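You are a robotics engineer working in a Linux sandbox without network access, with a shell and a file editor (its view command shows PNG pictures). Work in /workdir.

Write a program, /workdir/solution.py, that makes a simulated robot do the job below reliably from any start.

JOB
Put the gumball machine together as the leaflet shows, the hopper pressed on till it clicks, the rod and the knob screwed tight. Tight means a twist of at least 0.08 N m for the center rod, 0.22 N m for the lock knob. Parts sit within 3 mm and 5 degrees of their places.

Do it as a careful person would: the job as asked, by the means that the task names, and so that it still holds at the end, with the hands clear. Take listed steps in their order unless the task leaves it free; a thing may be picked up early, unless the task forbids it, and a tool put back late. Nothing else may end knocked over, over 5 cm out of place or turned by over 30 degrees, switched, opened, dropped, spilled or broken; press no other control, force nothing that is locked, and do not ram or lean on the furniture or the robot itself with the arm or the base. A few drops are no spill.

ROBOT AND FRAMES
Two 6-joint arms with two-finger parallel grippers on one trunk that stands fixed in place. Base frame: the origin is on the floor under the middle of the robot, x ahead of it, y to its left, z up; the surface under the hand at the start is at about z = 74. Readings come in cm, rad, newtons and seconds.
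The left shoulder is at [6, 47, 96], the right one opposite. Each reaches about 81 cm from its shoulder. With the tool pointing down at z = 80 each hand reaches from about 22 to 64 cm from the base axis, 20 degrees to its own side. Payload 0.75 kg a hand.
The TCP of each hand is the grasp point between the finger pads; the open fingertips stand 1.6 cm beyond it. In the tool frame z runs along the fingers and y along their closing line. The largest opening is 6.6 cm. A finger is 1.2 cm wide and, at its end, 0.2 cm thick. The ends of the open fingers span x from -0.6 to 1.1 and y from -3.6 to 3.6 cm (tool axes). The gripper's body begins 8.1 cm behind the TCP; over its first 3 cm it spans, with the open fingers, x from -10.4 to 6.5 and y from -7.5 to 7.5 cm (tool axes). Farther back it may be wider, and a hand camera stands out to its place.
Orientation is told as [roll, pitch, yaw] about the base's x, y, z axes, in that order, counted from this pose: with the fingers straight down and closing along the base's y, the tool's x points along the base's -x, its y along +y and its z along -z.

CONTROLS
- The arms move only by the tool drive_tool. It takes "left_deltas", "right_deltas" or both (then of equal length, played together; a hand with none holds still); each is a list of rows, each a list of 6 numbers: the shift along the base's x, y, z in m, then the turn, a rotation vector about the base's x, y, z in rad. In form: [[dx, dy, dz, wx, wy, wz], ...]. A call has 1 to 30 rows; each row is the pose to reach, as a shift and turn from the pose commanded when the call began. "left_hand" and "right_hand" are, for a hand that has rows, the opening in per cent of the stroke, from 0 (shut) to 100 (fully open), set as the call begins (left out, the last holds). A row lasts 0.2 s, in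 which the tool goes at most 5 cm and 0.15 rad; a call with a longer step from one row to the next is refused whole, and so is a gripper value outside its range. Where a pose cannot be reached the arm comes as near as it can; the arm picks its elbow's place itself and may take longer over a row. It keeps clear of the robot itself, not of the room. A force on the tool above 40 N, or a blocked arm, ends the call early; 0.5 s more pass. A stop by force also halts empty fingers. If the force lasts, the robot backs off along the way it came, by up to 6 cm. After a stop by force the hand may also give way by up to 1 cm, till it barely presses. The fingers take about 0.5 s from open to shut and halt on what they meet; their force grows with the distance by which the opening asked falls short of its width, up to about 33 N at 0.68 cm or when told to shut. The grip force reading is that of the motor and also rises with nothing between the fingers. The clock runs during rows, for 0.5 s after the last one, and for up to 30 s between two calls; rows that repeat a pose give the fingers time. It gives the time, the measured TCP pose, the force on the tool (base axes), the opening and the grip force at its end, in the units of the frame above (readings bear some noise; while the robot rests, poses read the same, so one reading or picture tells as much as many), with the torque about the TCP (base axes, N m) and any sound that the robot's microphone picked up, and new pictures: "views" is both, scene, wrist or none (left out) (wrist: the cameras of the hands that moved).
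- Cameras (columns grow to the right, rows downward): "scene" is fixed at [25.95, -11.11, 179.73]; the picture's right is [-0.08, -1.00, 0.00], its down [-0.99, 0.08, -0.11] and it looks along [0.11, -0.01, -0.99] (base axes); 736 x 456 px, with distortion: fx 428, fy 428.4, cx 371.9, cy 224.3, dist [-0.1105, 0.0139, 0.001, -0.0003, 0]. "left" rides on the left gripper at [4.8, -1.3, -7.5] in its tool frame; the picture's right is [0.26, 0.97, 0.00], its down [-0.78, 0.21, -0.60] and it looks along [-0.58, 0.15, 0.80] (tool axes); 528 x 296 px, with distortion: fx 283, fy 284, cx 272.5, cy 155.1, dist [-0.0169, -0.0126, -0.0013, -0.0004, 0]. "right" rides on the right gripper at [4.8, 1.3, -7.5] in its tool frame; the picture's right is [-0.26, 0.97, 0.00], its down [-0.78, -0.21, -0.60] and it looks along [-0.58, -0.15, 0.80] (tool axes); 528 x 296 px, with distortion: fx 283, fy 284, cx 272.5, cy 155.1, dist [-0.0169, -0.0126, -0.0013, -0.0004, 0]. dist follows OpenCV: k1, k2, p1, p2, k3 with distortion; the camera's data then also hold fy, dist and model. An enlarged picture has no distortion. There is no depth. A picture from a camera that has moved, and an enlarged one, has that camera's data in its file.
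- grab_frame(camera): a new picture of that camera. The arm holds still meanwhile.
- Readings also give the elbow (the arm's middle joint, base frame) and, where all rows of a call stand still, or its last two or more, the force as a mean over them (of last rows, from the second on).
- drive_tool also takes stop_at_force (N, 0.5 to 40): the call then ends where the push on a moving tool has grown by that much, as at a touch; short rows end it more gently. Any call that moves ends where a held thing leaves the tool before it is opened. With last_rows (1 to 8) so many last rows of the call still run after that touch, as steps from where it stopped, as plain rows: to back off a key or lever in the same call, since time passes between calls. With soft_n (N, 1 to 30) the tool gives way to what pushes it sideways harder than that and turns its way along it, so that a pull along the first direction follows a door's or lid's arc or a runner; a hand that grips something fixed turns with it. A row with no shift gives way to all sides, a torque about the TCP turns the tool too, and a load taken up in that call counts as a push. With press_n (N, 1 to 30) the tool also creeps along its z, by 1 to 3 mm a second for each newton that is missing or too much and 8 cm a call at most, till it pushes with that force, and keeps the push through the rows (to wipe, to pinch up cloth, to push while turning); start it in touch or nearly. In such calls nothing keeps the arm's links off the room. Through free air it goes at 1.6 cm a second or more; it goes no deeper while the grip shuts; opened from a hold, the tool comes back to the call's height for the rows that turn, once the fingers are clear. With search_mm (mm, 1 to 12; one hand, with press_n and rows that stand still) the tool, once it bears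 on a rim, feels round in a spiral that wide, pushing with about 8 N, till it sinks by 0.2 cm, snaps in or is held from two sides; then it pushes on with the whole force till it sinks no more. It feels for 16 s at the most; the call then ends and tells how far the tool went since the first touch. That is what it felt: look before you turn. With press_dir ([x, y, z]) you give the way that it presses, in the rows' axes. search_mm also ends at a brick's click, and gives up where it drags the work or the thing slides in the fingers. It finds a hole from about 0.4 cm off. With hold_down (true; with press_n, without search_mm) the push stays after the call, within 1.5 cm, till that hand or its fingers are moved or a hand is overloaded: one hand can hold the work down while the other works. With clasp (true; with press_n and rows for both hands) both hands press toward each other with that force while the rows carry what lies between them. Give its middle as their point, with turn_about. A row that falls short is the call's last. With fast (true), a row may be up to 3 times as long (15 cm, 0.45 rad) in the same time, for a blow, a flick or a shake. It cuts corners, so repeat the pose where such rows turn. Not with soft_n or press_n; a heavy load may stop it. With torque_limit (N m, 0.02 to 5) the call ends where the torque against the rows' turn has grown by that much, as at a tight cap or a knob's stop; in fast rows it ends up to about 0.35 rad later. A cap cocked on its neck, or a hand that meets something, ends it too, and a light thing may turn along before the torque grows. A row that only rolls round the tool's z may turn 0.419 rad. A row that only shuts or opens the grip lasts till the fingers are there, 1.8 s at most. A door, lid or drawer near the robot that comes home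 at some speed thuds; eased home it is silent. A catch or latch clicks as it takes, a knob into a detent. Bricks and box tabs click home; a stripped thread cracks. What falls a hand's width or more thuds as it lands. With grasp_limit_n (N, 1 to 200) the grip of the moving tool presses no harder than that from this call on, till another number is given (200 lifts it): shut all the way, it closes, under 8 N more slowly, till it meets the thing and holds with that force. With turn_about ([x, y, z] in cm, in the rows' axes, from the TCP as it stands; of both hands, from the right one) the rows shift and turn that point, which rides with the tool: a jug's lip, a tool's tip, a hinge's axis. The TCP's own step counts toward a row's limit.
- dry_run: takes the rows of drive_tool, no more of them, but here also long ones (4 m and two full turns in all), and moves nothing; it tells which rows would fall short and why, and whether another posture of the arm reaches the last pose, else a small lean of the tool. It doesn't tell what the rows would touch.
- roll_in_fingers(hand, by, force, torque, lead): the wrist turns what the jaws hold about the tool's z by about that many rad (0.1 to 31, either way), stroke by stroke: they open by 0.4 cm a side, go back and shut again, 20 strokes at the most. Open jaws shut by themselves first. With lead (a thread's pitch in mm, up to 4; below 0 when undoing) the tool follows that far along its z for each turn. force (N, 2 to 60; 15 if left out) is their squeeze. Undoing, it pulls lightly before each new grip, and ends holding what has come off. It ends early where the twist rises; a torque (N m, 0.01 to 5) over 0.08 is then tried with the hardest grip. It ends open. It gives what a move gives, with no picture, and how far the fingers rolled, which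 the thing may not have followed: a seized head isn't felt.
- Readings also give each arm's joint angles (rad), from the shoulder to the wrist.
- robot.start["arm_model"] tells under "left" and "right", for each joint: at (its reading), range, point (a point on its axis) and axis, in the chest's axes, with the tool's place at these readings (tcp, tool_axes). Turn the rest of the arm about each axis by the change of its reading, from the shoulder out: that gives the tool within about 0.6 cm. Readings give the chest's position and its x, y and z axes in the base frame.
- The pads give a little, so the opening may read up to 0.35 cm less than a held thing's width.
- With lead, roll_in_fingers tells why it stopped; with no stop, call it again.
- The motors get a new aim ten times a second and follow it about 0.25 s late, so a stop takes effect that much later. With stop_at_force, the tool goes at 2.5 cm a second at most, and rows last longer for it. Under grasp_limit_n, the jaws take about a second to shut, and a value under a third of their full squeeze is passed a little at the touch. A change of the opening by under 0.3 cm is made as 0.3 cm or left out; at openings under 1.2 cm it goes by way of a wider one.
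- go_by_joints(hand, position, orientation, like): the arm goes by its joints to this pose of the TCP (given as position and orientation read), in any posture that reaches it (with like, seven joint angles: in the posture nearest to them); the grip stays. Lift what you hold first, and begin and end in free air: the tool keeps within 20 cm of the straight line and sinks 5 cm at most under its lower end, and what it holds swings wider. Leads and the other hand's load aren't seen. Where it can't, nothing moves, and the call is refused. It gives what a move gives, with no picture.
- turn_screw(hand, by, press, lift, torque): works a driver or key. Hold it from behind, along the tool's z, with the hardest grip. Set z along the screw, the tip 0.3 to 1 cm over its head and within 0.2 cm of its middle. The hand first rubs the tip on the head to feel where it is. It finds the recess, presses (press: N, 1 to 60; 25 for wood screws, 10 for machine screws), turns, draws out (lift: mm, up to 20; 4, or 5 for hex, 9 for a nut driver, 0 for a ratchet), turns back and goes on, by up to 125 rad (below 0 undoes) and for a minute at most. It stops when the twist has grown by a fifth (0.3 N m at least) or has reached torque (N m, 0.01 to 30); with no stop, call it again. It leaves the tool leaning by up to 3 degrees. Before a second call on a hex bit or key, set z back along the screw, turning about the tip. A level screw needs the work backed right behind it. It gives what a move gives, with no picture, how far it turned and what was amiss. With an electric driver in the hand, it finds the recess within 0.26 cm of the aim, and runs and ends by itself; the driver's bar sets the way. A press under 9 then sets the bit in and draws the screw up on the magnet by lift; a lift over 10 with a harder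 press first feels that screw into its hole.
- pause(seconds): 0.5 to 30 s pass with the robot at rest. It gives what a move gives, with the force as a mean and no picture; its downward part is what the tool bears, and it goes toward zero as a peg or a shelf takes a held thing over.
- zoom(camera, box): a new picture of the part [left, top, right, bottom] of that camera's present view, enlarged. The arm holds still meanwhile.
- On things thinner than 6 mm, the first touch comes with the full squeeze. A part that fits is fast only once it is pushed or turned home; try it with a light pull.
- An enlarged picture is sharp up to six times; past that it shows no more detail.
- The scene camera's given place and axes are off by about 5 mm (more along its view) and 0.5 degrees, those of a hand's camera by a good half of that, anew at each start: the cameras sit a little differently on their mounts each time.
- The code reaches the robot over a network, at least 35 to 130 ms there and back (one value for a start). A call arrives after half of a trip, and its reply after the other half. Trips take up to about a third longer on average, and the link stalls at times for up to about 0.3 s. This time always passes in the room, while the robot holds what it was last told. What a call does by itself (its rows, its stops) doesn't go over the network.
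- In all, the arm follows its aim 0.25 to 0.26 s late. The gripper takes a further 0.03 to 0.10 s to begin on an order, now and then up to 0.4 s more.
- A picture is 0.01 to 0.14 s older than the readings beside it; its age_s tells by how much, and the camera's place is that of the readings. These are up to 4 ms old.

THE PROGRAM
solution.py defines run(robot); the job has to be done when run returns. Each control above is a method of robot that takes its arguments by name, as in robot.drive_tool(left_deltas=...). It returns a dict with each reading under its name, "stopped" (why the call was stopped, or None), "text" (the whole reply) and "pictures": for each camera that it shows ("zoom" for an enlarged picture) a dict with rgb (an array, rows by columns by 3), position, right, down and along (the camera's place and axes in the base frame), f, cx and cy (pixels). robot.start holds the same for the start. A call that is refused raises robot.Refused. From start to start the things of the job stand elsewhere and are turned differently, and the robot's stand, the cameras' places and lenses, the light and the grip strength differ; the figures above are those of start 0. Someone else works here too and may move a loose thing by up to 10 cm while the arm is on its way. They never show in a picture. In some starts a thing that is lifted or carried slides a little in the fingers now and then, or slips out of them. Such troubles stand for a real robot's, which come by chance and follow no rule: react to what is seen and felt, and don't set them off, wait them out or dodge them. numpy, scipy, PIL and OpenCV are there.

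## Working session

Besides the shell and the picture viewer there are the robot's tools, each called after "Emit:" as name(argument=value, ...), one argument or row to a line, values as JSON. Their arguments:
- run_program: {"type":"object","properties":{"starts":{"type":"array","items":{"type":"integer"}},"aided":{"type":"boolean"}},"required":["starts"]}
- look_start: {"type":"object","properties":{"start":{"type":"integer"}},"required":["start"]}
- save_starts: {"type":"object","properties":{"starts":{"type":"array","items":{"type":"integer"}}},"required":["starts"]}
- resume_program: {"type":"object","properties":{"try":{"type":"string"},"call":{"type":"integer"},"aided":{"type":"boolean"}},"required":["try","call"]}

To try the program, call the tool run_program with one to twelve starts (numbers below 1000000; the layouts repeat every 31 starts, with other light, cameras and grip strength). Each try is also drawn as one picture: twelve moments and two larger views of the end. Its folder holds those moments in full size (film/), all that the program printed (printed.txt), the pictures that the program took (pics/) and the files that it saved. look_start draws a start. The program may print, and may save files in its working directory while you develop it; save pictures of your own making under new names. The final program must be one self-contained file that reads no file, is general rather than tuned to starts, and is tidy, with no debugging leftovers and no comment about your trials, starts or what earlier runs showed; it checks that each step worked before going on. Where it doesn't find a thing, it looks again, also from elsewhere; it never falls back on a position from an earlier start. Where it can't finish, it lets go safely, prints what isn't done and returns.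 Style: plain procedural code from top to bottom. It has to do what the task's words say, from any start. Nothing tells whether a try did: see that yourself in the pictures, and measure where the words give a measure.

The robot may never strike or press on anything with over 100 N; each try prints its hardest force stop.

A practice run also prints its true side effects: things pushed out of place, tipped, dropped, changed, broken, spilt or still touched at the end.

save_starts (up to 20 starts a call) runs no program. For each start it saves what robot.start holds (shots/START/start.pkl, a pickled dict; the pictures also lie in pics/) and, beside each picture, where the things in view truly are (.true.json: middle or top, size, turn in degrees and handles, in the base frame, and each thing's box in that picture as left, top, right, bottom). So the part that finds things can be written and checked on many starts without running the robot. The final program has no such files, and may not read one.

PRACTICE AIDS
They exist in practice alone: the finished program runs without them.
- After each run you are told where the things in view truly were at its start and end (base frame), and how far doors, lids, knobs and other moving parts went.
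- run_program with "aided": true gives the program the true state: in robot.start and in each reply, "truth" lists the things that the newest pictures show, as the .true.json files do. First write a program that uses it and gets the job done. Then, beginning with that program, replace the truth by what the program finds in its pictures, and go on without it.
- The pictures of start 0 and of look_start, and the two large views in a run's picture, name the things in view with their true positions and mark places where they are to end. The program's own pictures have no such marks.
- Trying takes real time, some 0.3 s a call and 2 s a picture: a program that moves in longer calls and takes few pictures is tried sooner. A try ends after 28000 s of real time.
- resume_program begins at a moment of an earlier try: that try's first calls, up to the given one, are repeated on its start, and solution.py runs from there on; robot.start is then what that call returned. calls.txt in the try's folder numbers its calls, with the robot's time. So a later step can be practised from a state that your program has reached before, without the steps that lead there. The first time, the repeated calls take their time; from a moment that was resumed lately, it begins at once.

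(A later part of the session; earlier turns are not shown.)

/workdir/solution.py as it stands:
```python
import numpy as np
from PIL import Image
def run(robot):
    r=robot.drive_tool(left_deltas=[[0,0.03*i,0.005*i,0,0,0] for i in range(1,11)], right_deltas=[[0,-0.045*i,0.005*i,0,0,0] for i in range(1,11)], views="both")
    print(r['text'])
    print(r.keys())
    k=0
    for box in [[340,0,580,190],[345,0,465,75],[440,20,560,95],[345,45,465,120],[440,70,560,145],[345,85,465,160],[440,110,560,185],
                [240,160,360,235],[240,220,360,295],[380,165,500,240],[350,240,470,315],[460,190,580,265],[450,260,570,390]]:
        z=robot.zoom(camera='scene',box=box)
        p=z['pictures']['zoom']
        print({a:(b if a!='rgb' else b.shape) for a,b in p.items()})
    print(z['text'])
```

```bash
cd /workdir; ls -R runs | head -70; head -40 runs/003_start1/printed.txt; cat runs/003_start1/calls.txt
```

```text
runs:
003_start1

runs/003_start1:
calls.txt
film
film.png
pics
printed.txt
solution.py

runs/003_start1/film:
00_0s.png
01_0s.png
02_0s.png
03_2s.png
04_2s.png
05_2s.png
06_2s.png
07_2s.png
08_2s.png
09_3s.png
10_3s.png
11_3s.png

runs/003_start1/pics:
000_left.json
000_left.png
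000_right.json
000_right.png
000_scene.json
000_scene.png
001_left.json
001_left.png
001_right.json
001_right.png
001_scene.json
001_scene.png
002_zoom.json
002_zoom.png
003_zoom.json
003_zoom.png
004_zoom.json
004_zoom.png
005_zoom.json
005_zoom.png
006_zoom.json
006_zoom.png
007_zoom.json
007_zoom.png
008_zoom.json
008_zoom.png
009_zoom.json
009_zoom.png
010_zoom.json
010_zoom.png
011_zoom.json
011_zoom.png
012_zoom.json
012_zoom.png
013_zoom.json
013_zoom.png
014_zoom.json
014_zoom.png
clock: 1.8
left_position: [33.19, 27.43, 102.59]
left_orientation: [0.014, 0.014, -0.002]
left_ft_force: [2.4, -2.1, 0.4]
left_moment: [0.0, -0.05, 0.0]
left_gripper_width: 6.6
left_gripper_force: 0.1
left_joint angles: [0.625, -0.059, 0.0, 1.756, -0.003, 1.468, 0.623]
left_elbow: [9.4, 44.6, 126.29]
right_position: [30.35, -93.6, 104.61]
right_orientation: [0.035, 0.019, -0.002]
right_ft_force: [-1.3, 2.6, -0.7]
right_moment: [-0.06, -0.08, 0.01]
right_gripper_width: 6.6
right_gripper_force: 0.1
right_joint angles: [-1.089, 0.838, 0.0, 0.288, -0.002, 2.056, -1.089]
right_elbow: [18.2, -70.3, 111.59]
right hand out of reach, approached as far as the arm can: row 5 (row 5: the arm is stretched; short by 2.8 cm and 0.0 rad)
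left joints allow a turn about the tool's z of: [3.665, -2.443]
right joints allow a turn about the tool's z of: [4.014, -1.92]
chest position: [-0.03, -0.01, 96.01]
chest axes: [[1.0, 0.0, 0.0], [0.0, 1.0, 0.0], [0.0, 0.0, 1.0]]
dict_keys(['stopped', 'text', 'clock', 'left_position', 'left_orientation', 'left_ft_force', 'left_moment', 'left_gripper_width', 'left_gripper_force', 'left_joint angles', 'left_elbow', 'right_position', 'right_orientation', 'right_ft_force', 'right_moment', 'right_gripper_width', 'right_gripper_force', 'right_joint angles', 'right_elbow', 'right hand out of reach, approached as far as the arm can', "left joints allow a turn about the tool's z of", "right joints allow a turn about the tool's z of", 'chest position', 'chest axes', 'pictures'])
{'position': array([  8.21, -23.65, 184.72]), 'right': array([ 0.3934, -0.9194,  0.    ]), 'down': array([-0.8564, -0.3665, -0.3638]), 'along': array([ 0.3345,  0.1431, -0.9315]), 'f': 1226.6, 'cx': 157.9, 'cy': 532.8, 'age_s': 0.038, 'rgb': (454, 736, 3)}
{'position': array([  8.21, -23.65, 184.72]), 'right': array([ 0.3934, -0.9194,  0.    ]), 'down': array([-0.8564, -0.3665, -0.3638]), 'along': array([ 0.3345,  0.1431, -0.9315]), 'f': 3083.0, 'cx': 172.7, 'cy': 1319.4, 'age_s': 0.028, 'rgb': (454, 736, 3)}
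{'position': array([  8.21, -23.65, 184.72]), 'right': array([ 0.3934, -0.9194,  0.    ]), 'down': array([-0.8564, -0.3665, -0.3638]), 'along': array([ 0.3345,  0.1431, -0.9315]), 'f': 3028.9, 'cx': -373.9, 'cy': 1189.8, 'age_s': 0.04, 'rgb': (454, 736, 3)}
{'position': array([  8.21, -23.65, 184.72]), 'right': array([ 0.3934, -0.9194,  0.    ]), 'down': array([-0.8564, -0.3665, -0.3638]), 'along': array([ 0.3345,  0.1431, -0.9315]), 'f': 3146.4, 'cx': 170.3, 'cy': 1068.0, 'age_s': 0.04, 'rgb': (454, 736, 3)}
{'position': array([  8.21, -23.65, 184.72]), 'right': array([ 0.3934, -0.9194,  0.    ]), 'down': array([-0.8564, -0.3665, -0.3638]), 'along': array([ 0.3345,  0.1431, -0.9315]), 'f': 3107.4, 'cx': -388.0, 'cy': 914.9, 'age_s': 0.029, 'rgb': (454, 736, 3)}
{'position': array([  8.21, -23.65, 184.72]), 'right': array([ 0.3934, -0.9194,  0.    ]), 'down': array([-0.8564, -0.3665, -0.3638]), 'along': array([ 0.3345,  0.1431, -0.9315]), 'f': 3190.1, 'cx': 168.5, 'cy': 836.6, 'age_s': 0.052, 'rgb': (454, 736, 3)}
{'position': array([  8.21, -23.65, 184.72]), 'right': array([ 0.3934, -0.9194,  0.    ]), 'down': array([-0.8564, -0.3665, -0.3638]), 'along': array([ 0.3345,  0.1431, -0.9315]), 'f': 3160.9, 'cx': -397.9, 'cy': 686.2, 'age_s': 0.032, 'rgb': (454, 736, 3)}
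{'position': array([  8.21, -23.65, 184.72]), 'right': array([ 0.3934, -0.9194,  0.    ]), 'down': array([-0.8564, -0.3665, -0.3638]), 'along': array([ 0.3345,  0.1431, -0.9315]), 'f': 3231.3, 'cx': 803.9, 'cy': 389.8, 'age_s': 0.048, 'rgb': (454, 736, 3)}
{'position': array([  8.21, -23.65, 184.72]), 'right': array([ 0.3934, -0.9194,  0.    ]), 'down': array([-0.8564, -0.3665, -0.3638]), 'along': array([ 0.3345,  0.1431, -0.9315]), 'f': 3231.3, 'cx': 803.7, 'cy': 26.0, 'age_s': 0.038, 'rgb': (454, 736, 3)}
{'position': array([  8.21, -23.65, 184.72]), 'right': array([ 0.3934, -0.9194,  0.    ]), 'down': array([-0.8564, -0.3665, -0.3638]), 'along': array([ 0.3345,  0.1431, -0.9315]), 'f': 3231.3, 'cx': -45.2, 'cy': 359.5, 'age_s': 0.051, 'rgb': (454, 736, 3)}
{'position': array([  8.21, -23.65, 184.72]), 'right': array([ 0.3934, -0.9194,  0.    ]), 'down': array([-0.8564, -0.3665, -0.3638]), 'along': array([ 0.3345,  0.1431, -0.9315]), 'f': 3231.3, 'cx': 136.7, 'cy': -94.4, 'age_s': 0.027, 'rgb': (454, 736, 3)}
{'position': array([  8.21, -23.65, 184.72]), 'right': array([ 0.3934, -0.9194,  0.    ]), 'down': array([-0.8564, -0.3665, -0.3638]), 'along': array([ 0.3345,  0.1431, -0.9315]), 'f': 3197.5, 'cx': -526.1, 'cy': 208.1, 'age_s': 0.04, 'rgb': (454, 736, 3)}
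{'position': array([  8.21, -23.65, 184.72]), 'right': array([ 0.3934, -0.9194,  0.    ]), 'down': array([-0.8564, -0.3665, -0.3638]), 'along': array([ 0.3345,  0.1431, -0.9315]), 'f': 1820.5, 'cx': -109.8, 'cy': -121.4, 'age_s': 0.03, 'rgb': (454, 736, 3)}
3.39 times; it has an f, cx and cy of its own
1 1.8 s drive_tool
2 1.9 s zoom
3 2.0 s zoom
4 2.3 s zoom
5 2.4 s zoom
6 2.5 s zoom
7 2.6 s zoom
8 2.6 s zoom
9 2.8 s zoom
10 2.9 s zoom
11 3.0 s zoom
12 3.1 s zoom
13 3.2 s zoom
14 3.2 s zoom
```

View /workdir/runs/003_start1/film.png

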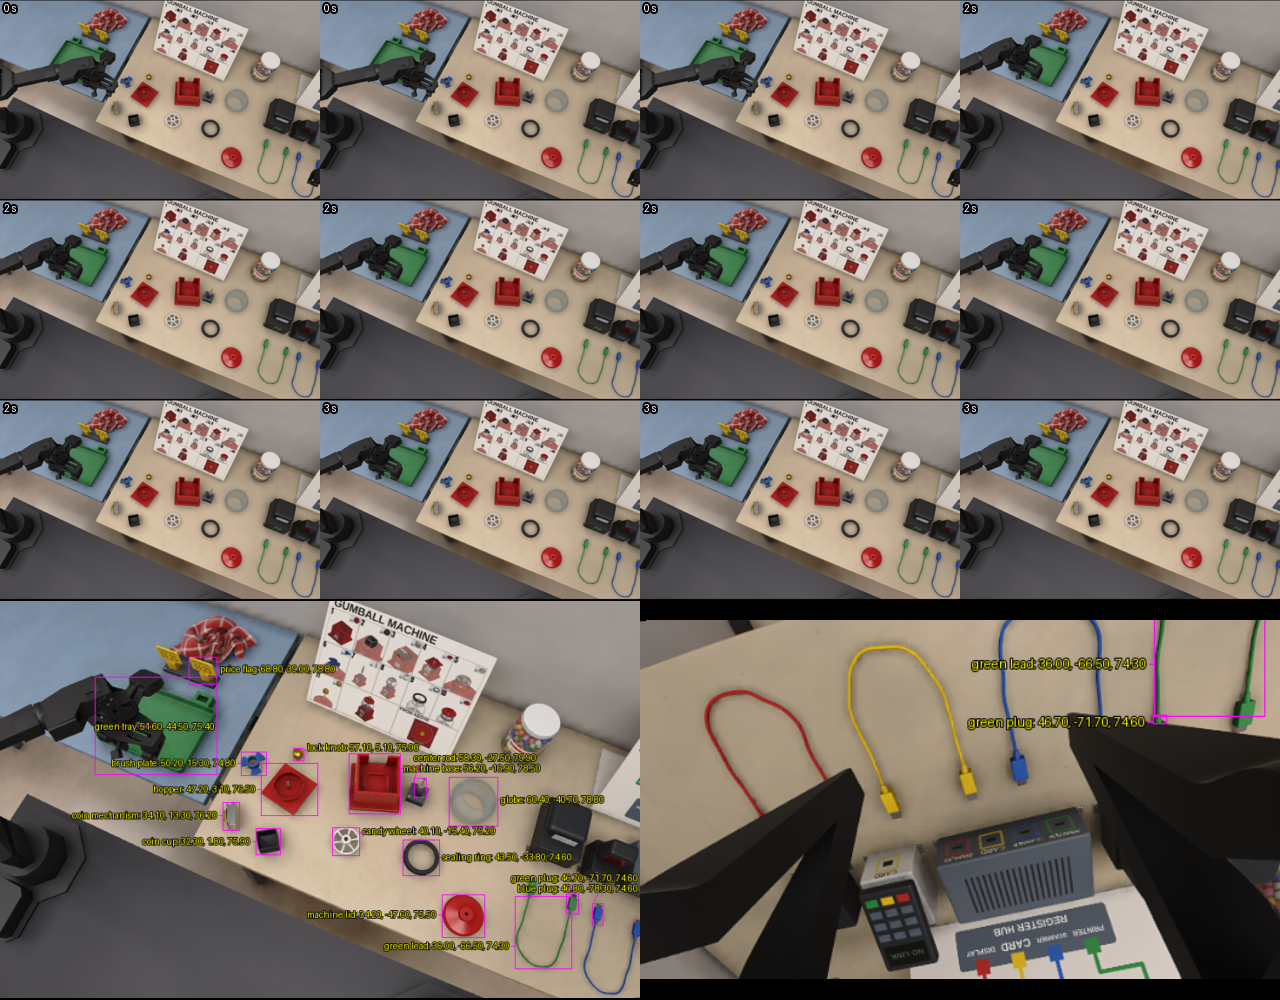

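```bash
cd /workdir; mkdir -p dev; cat > dev/mont.py <<'E'
import sys
from PIL import Image, ImageDraw
def mont(files,out,cols=2,scale=1.0,label=True):
    ims=[Image.open(f).convert('RGB') if isinstance(f,str) else Image.fromarray(f) for f in files]
    ims=[i.resize((int(i.width*scale),int(i.height*scale)),Image.LANCZOS) for i in ims]
    w=max(i.width for i in ims);h=max(i.height for i in ims)
    rows=(len(ims)+cols-1)//cols
    W=Image.new('RGB',(w*cols,h*rows))
    for k,i in enumerate(ims):
        if label and isinstance(files[k],str):
            ImageDraw.Draw(i).text((2,2),files[k].split('/')[-1],fill=(255,255,0))
        W.paste(i,((k%cols)*w,(k//cols)*h))
    W.save(out)
if __name__=='__main__':
    mont(sys.argv[4:],sys.argv[1],int(sys.argv[2]),float(sys.argv[3]))
E
python3 dev/mont.py /tmp/a.png 2 1 runs/003_start1/pics/00[3-8]_zoom.png; python3 dev/mont.py /tmp/b.png 2 1 runs/003_start1/pics/009_zoom.png runs/003_start1/pics/01[0-4]_zoom.png
```

```text
(no output)
```

View /tmp/a.png

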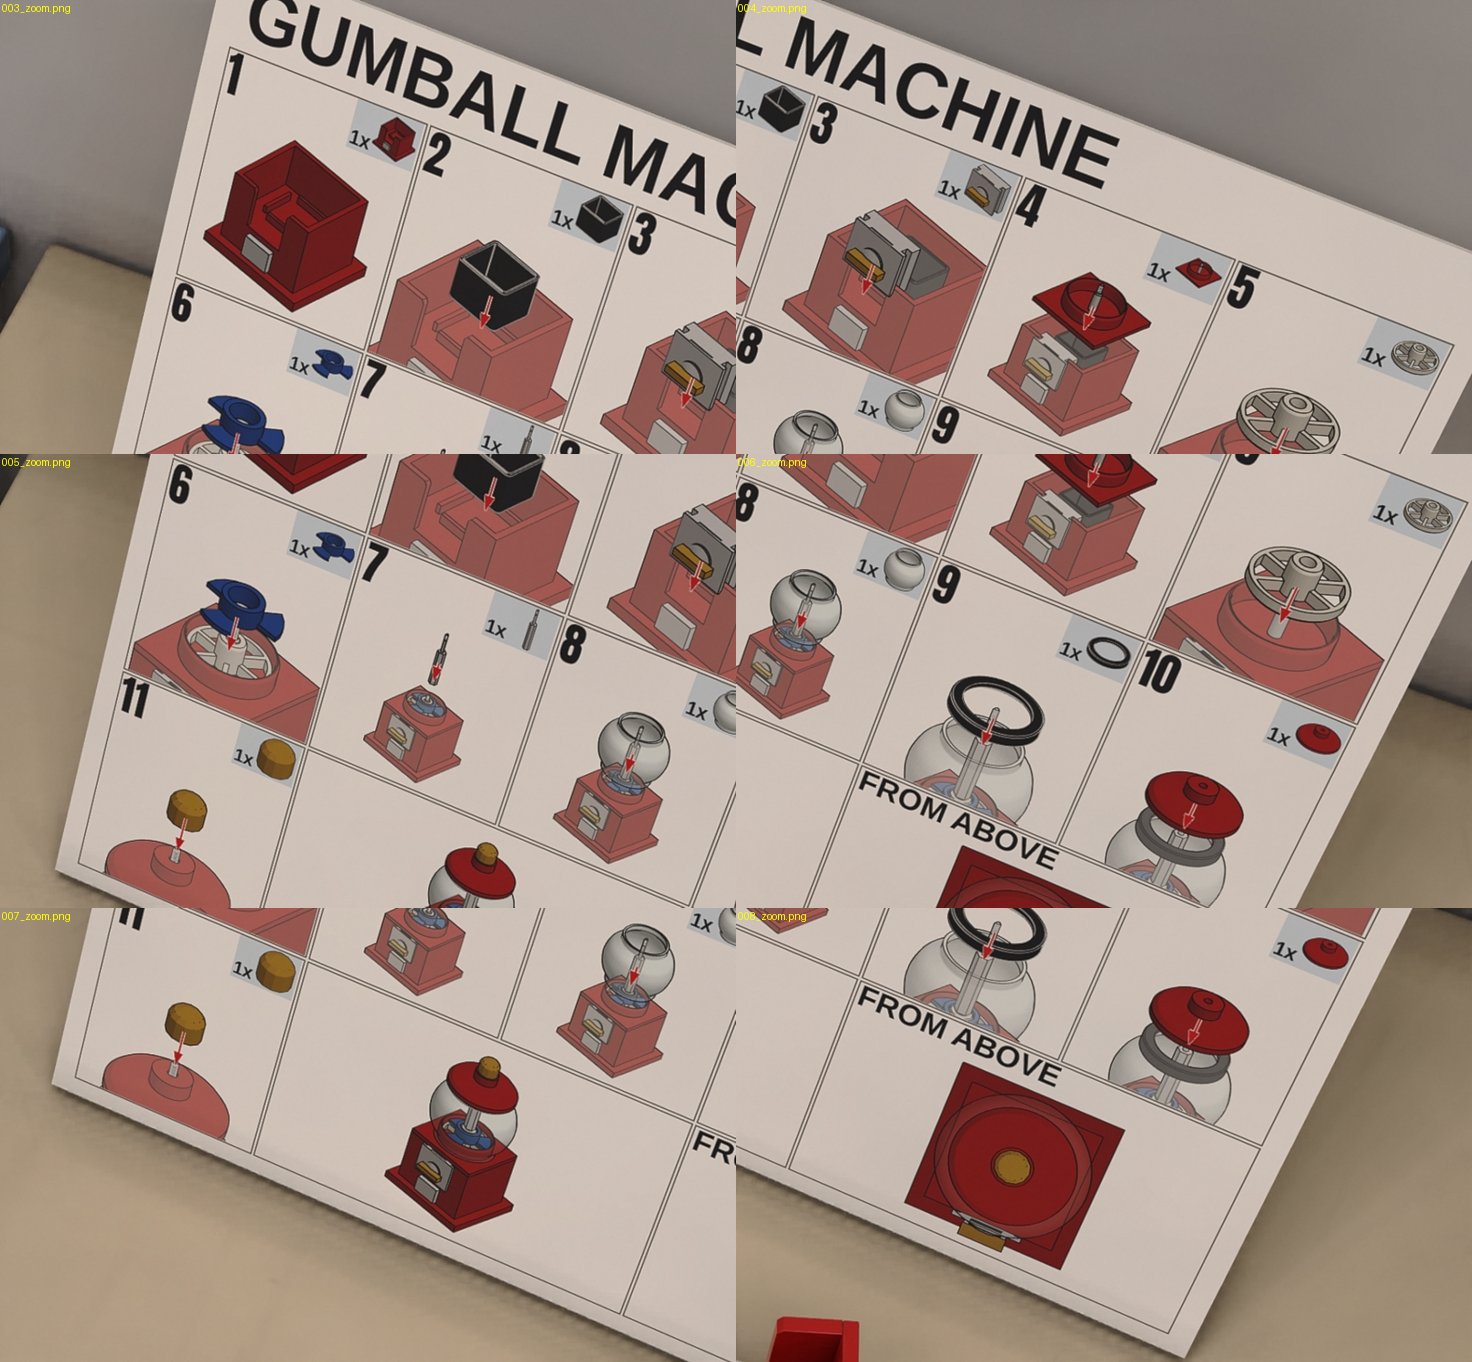

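View /tmp/b.png

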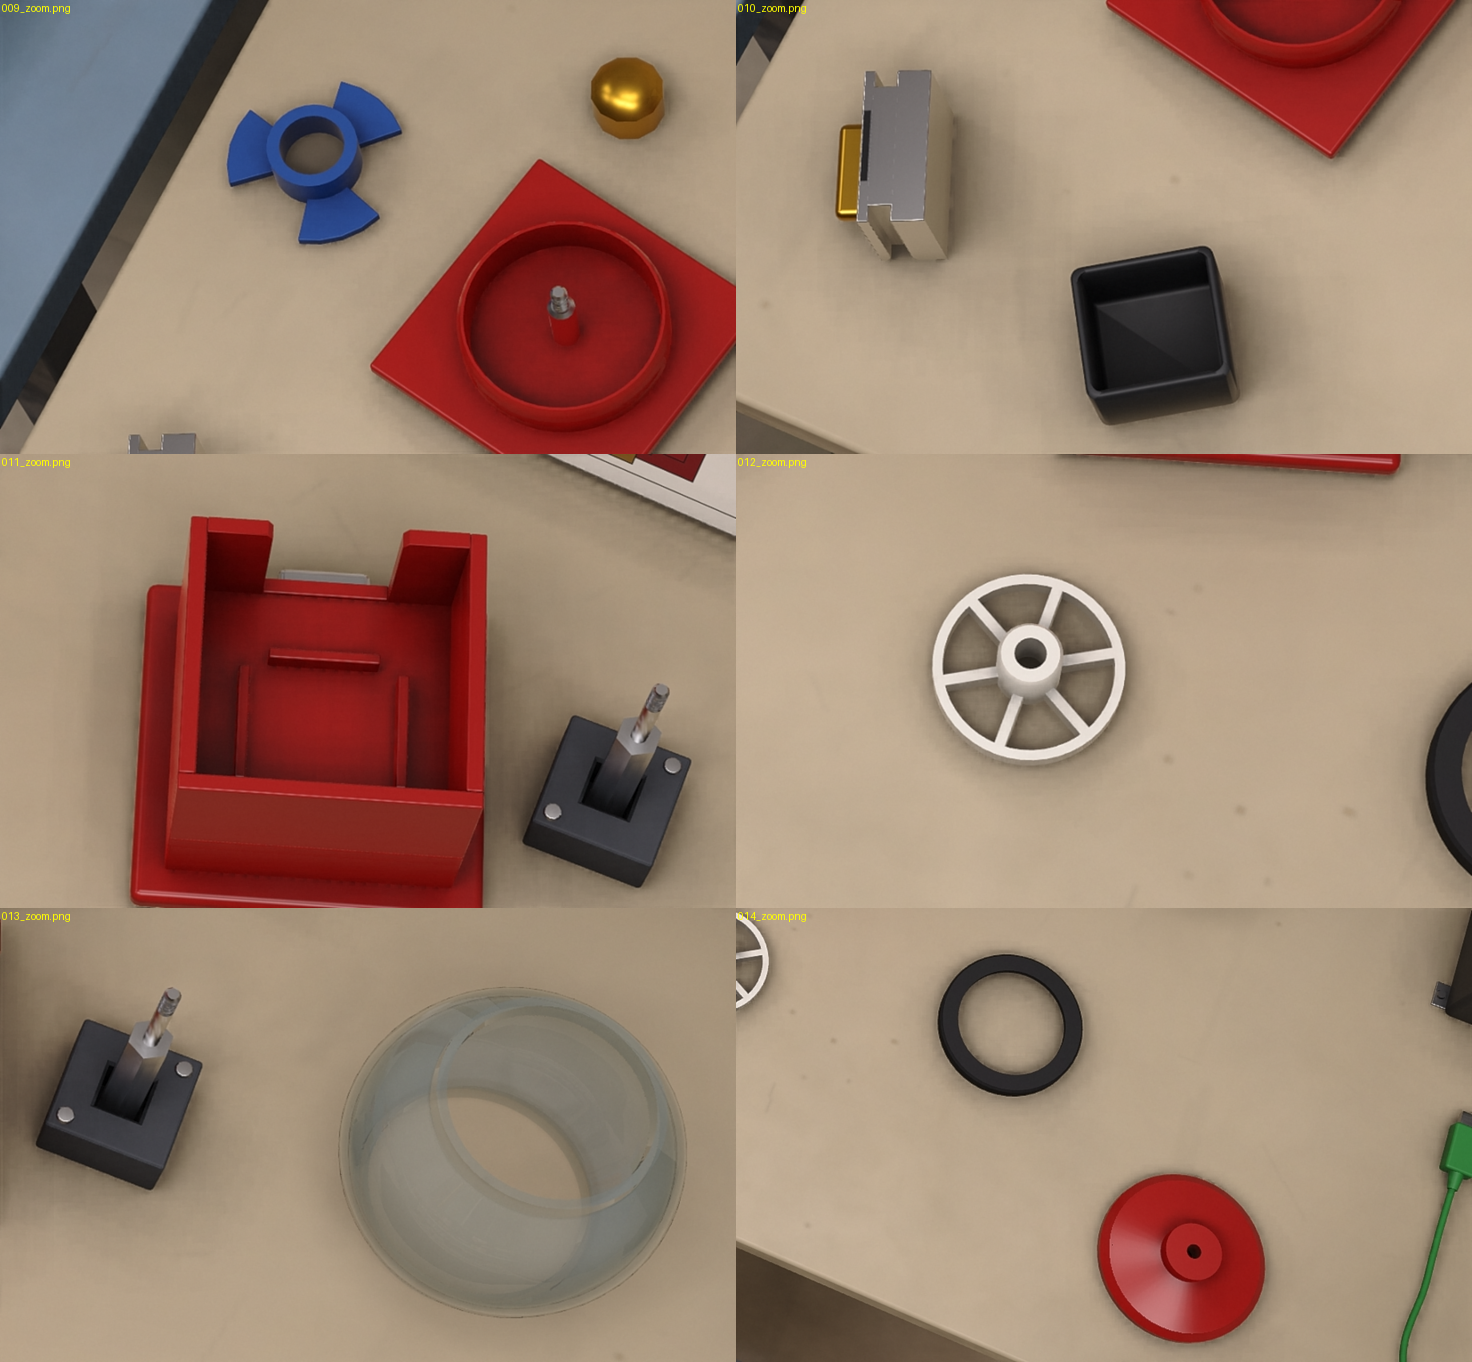

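```bash
cd /workdir; cat > dev/lib0.py <<'E'
import pickle, time
import numpy as np, cv2
from scipy.spatial.transform import Rotation as Rot
R0=np.diag([-1.,1,-1])
def rv(v): return Rot.from_rotvec(v).as_matrix()
def logr(R): return Rot.from_matrix(R).as_rotvec()
def Rz(a): return rv([0,0,a])
def rpy2R(o): return Rot.from_euler('xyz',o).as_matrix()@R0
SH={'left':np.array([6,47,96.]),'right':np.array([6,-47,96.])}
class Bot:
    def __init__(s,robot):
        s.r=robot; s.last=robot.start; s.log=[('start',{},robot.start)]
        s.cmd={h:s.pose(h) for h in ('left','right')}
    def pose(s,h): return np.array(s.last[h+'_position'],float), rpy2R(s.last[h+'_orientation'])
    def call(s,name,tag=None,**kw):
        r=getattr(s.r,name)(**kw)
        if 'left_position' in r: s.last=r
        s.log.append((name if tag is None else tag,dict(kw,cmd=dict(s.cmd)),r)); return r
    def move(s,h,p,R=None,step=3.0,astep=0.12,hold=0,grip=None,**kw):
        p=np.array(p,float)
        if R is None: R=s.cmd[h][1]
        while True:
            p0,Rc=s.cmd[h]; d=p-p0; w=logr(R@Rc.T)
            n=max(1,int(np.ceil(max(np.linalg.norm(d)/step,np.linalg.norm(w)/astep))))
            m=min(n,30-hold)
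            rows=[list(d/100*i/n)+list(w*i/n) for i in range(1,m+1)]
            rows+= [rows[-1]]*hold
            k=dict(kw); k[h+'_deltas']=rows
            if grip is not None: k[h+'_hand']=grip
            s.cmd[h]=(p0+d*m/n, rv(w*m/n)@Rc)
            r=s.call('drive_tool',**k)
            if r['stopped']: print('STOP',r['stopped']); return r
            if m==n: return r
    def save(s,name='log.pkl'): pickle.dump(s.log,open(name,'wb'))
def down(yaw=0,lean=0,az=0):
    # tool leaning by `lean` toward azimuth az
    return rv(np.array([np.sin(az),-np.cos(az),0])*lean)@Rz(yaw)@R0
E
cat > dev/e1.py <<'E'
def run(robot):
    b=Bot(robot)
    h='right'
    b.move(h,[36,-20,100],down(0))
    p=np.array([36,-20,100.])
    for ax in range(3):
        for d in [0.2]*6+[-0.2]*12+[0.2]*6:
            p[ax]+=d
            b.move(h,p,tag='step%d'%ax)
    for ax in range(3):
        for d in [0.01]*6+[-0.01]*12+[0.01]*6:
            w=np.zeros(3); w[ax]=d
            b.move(h,p,rv(w)@b.cmd[h][1],tag='rot%d'%ax)
    print(b.call('pause',seconds=2)['text'])
    # gripper views
    b.move(h,[38,-10,100],down(0))
    b.move('left',[36,22,104],down(-np.pi/2,np.radians(45),-np.pi/2),views='both')
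    for yaw in [0.8,1.57,-0.8]:
        b.move(h,[38,-10,100],down(yaw))
        b.call('grab_frame',camera='left')
    for g in [100,60,30,0]:
        r=b.move(h,[38,-10,100],down(0),grip=g,hold=4,views='wrist')
        print(g,r['right_gripper_width'],r['right_gripper_force'])
    b.call('grab_frame',camera='left')
    b.save()
E
cat dev/lib0.py dev/e1.py > solution.py
```

```text
(no output)
```

Emit:
run_program(
  starts=[1],
)

```text
start 1: the program ran to its end; ended at 142 s after 159 calls; force stops 0; side effects: none; picture: runs/004_start1/film.png
truly, at the start (base frame, cm): machine base middle [56.2, -16.9, 78.5], turned 109.0 degrees; coin cup middle [32.3, 1.8, 75.9], turned 124.0 degrees; coin mechanism middle [34.1, 13.3, 76.2], turned -155.0 degrees; candy wheel middle [40.1, -15.4, 75.2], turned -57.0 degrees; brush plate middle [50.2, 15.3, 74.8], turned -168.0 degrees; globe middle [60.4, -40.7, 78.8], turned 96.0 degrees; sealing ring middle [43.5, -33.8, 74.6], turned -118.0 degrees; machine lid middle [34.2, -47.6, 75.5], turned -90.0 degrees; hopper middle [47.2, 3.1, 76.5], turned -12.0 degrees; center rod middle [58.3, -27.5, 79.9], turned 90.0 degrees; lock knob middle [57.1, 5.1, 75.0], turned 159.0 degrees; green lead middle [36.0, -66.5, 74.3]; green plug middle [46.7, -71.7, 74.6], turned -90.0 degrees; blue plug middle [46.8, -78.3, 74.6], turned -90.0 degrees; green plug middle [46.7, -61.3, 74.6], turned -90.0 degrees; green tray middle [51.6, 44.5, 75.4], turned -90.0 degrees
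truly, at the end (base frame, cm): machine base middle [56.2, -16.9, 78.5], turned 109.0 degrees; coin cup middle [32.3, 1.8, 75.9], turned 124.0 degrees; coin mechanism middle [34.1, 13.3, 76.2], turned -155.0 degrees; candy wheel middle [40.1, -15.4, 75.2], turned -57.0 degrees; brush plate middle [50.2, 15.3, 74.8], turned -168.0 degrees; globe middle [60.4, -40.7, 78.8], turned 96.0 degrees; sealing ring middle [43.5, -33.8, 74.6], turned -118.0 degrees; machine lid middle [34.2, -47.6, 75.5], turned -90.0 degrees; hopper middle [47.2, 3.1, 76.5], turned -12.0 degrees; center rod middle [58.3, -27.5, 79.9], turned 90.0 degrees; lock knob middle [57.1, 5.1, 75.0], turned 159.0 degrees; green tray middle [51.6, 44.5, 75.4], turned -90.0 degrees
clock: 119.5
left_position: [33.0, 12.77, 100.33]
left_orientation: [0.014, 0.005, -0.002]
left_ft_force: [1.1, -0.6, -0.4]
left_mean force: [0.05, 0.23, -0.02]
left_moment: [0.0, -0.01, 0.02]
left_gripper_width: 6.6
left_gripper_force: 0.1
left_joint angles: [0.906, 0.281, 0.0, 1.386, -0.005, 1.489, 0.904]
left_elbow: [14.71, 36.01, 123.18]
right_position: [35.94, -20.09, 99.96]
right_orientation: [-0.028, 0.0, -0.004]
right_ft_force: [-0.3, -1.0, 0.0]
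right_mean force: [-0.32, -0.62, -0.17]
right_moment: [0.05, -0.03, 0.0]
right_gripper_width: 6.6
right_gripper_force: 0.1
right_joint angles: [0.742, 0.171, 0.0, 1.555, -0.021, 1.435, 0.749]
right_elbow: [14.1, -39.6, 124.49]
chest position: [-0.03, -0.01, 96.01]
chest axes: [[1.0, 0.0, 0.0], [0.0, 1.0, 0.0], [0.0, 0.0, 1.0]]
100 6.6 0.2
60 4.0 0.0
30 2.0 0.0
0 0.0 25.8
```

```bash
cd /workdir; R=$(ls -d runs/* | tail -1); ls $R $R/pics; cat $R/printed.txt
```

```text
runs/004_start1:
calls.txt
film
film.png
log.pkl
pics
printed.txt
solution.py

runs/004_start1/pics:
000_left.json
000_left.png
000_right.json
000_right.png
000_scene.json
000_scene.png
169_left.json
169_left.png
169_scene.json
169_scene.png
171_left.json
171_left.png
173_left.json
173_left.png
176_left.json
176_left.png
177_right.json
177_right.png
178_right.json
178_right.png
179_right.json
179_right.png
180_right.json
180_right.png
182_left.json
182_left.png
clock: 119.5
left_position: [33.0, 12.77, 100.33]
left_orientation: [0.014, 0.005, -0.002]
left_ft_force: [1.1, -0.6, -0.4]
left_mean force: [0.05, 0.23, -0.02]
left_moment: [0.0, -0.01, 0.02]
left_gripper_width: 6.6
left_gripper_force: 0.1
left_joint angles: [0.906, 0.281, 0.0, 1.386, -0.005, 1.489, 0.904]
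left_elbow: [14.71, 36.01, 123.18]
right_position: [35.94, -20.09, 99.96]
right_orientation: [-0.028, 0.0, -0.004]
right_ft_force: [-0.3, -1.0, 0.0]
right_mean force: [-0.32, -0.62, -0.17]
right_moment: [0.05, -0.03, 0.0]
right_gripper_width: 6.6
right_gripper_force: 0.1
right_joint angles: [0.742, 0.171, 0.0, 1.555, -0.021, 1.435, 0.749]
right_elbow: [14.1, -39.6, 124.49]
chest position: [-0.03, -0.01, 96.01]
chest axes: [[1.0, 0.0, 0.0], [0.0, 1.0, 0.0], [0.0, 0.0, 1.0]]
100 6.6 0.2
60 4.0 0.0
30 2.0 0.0
0 0.0 25.8
```

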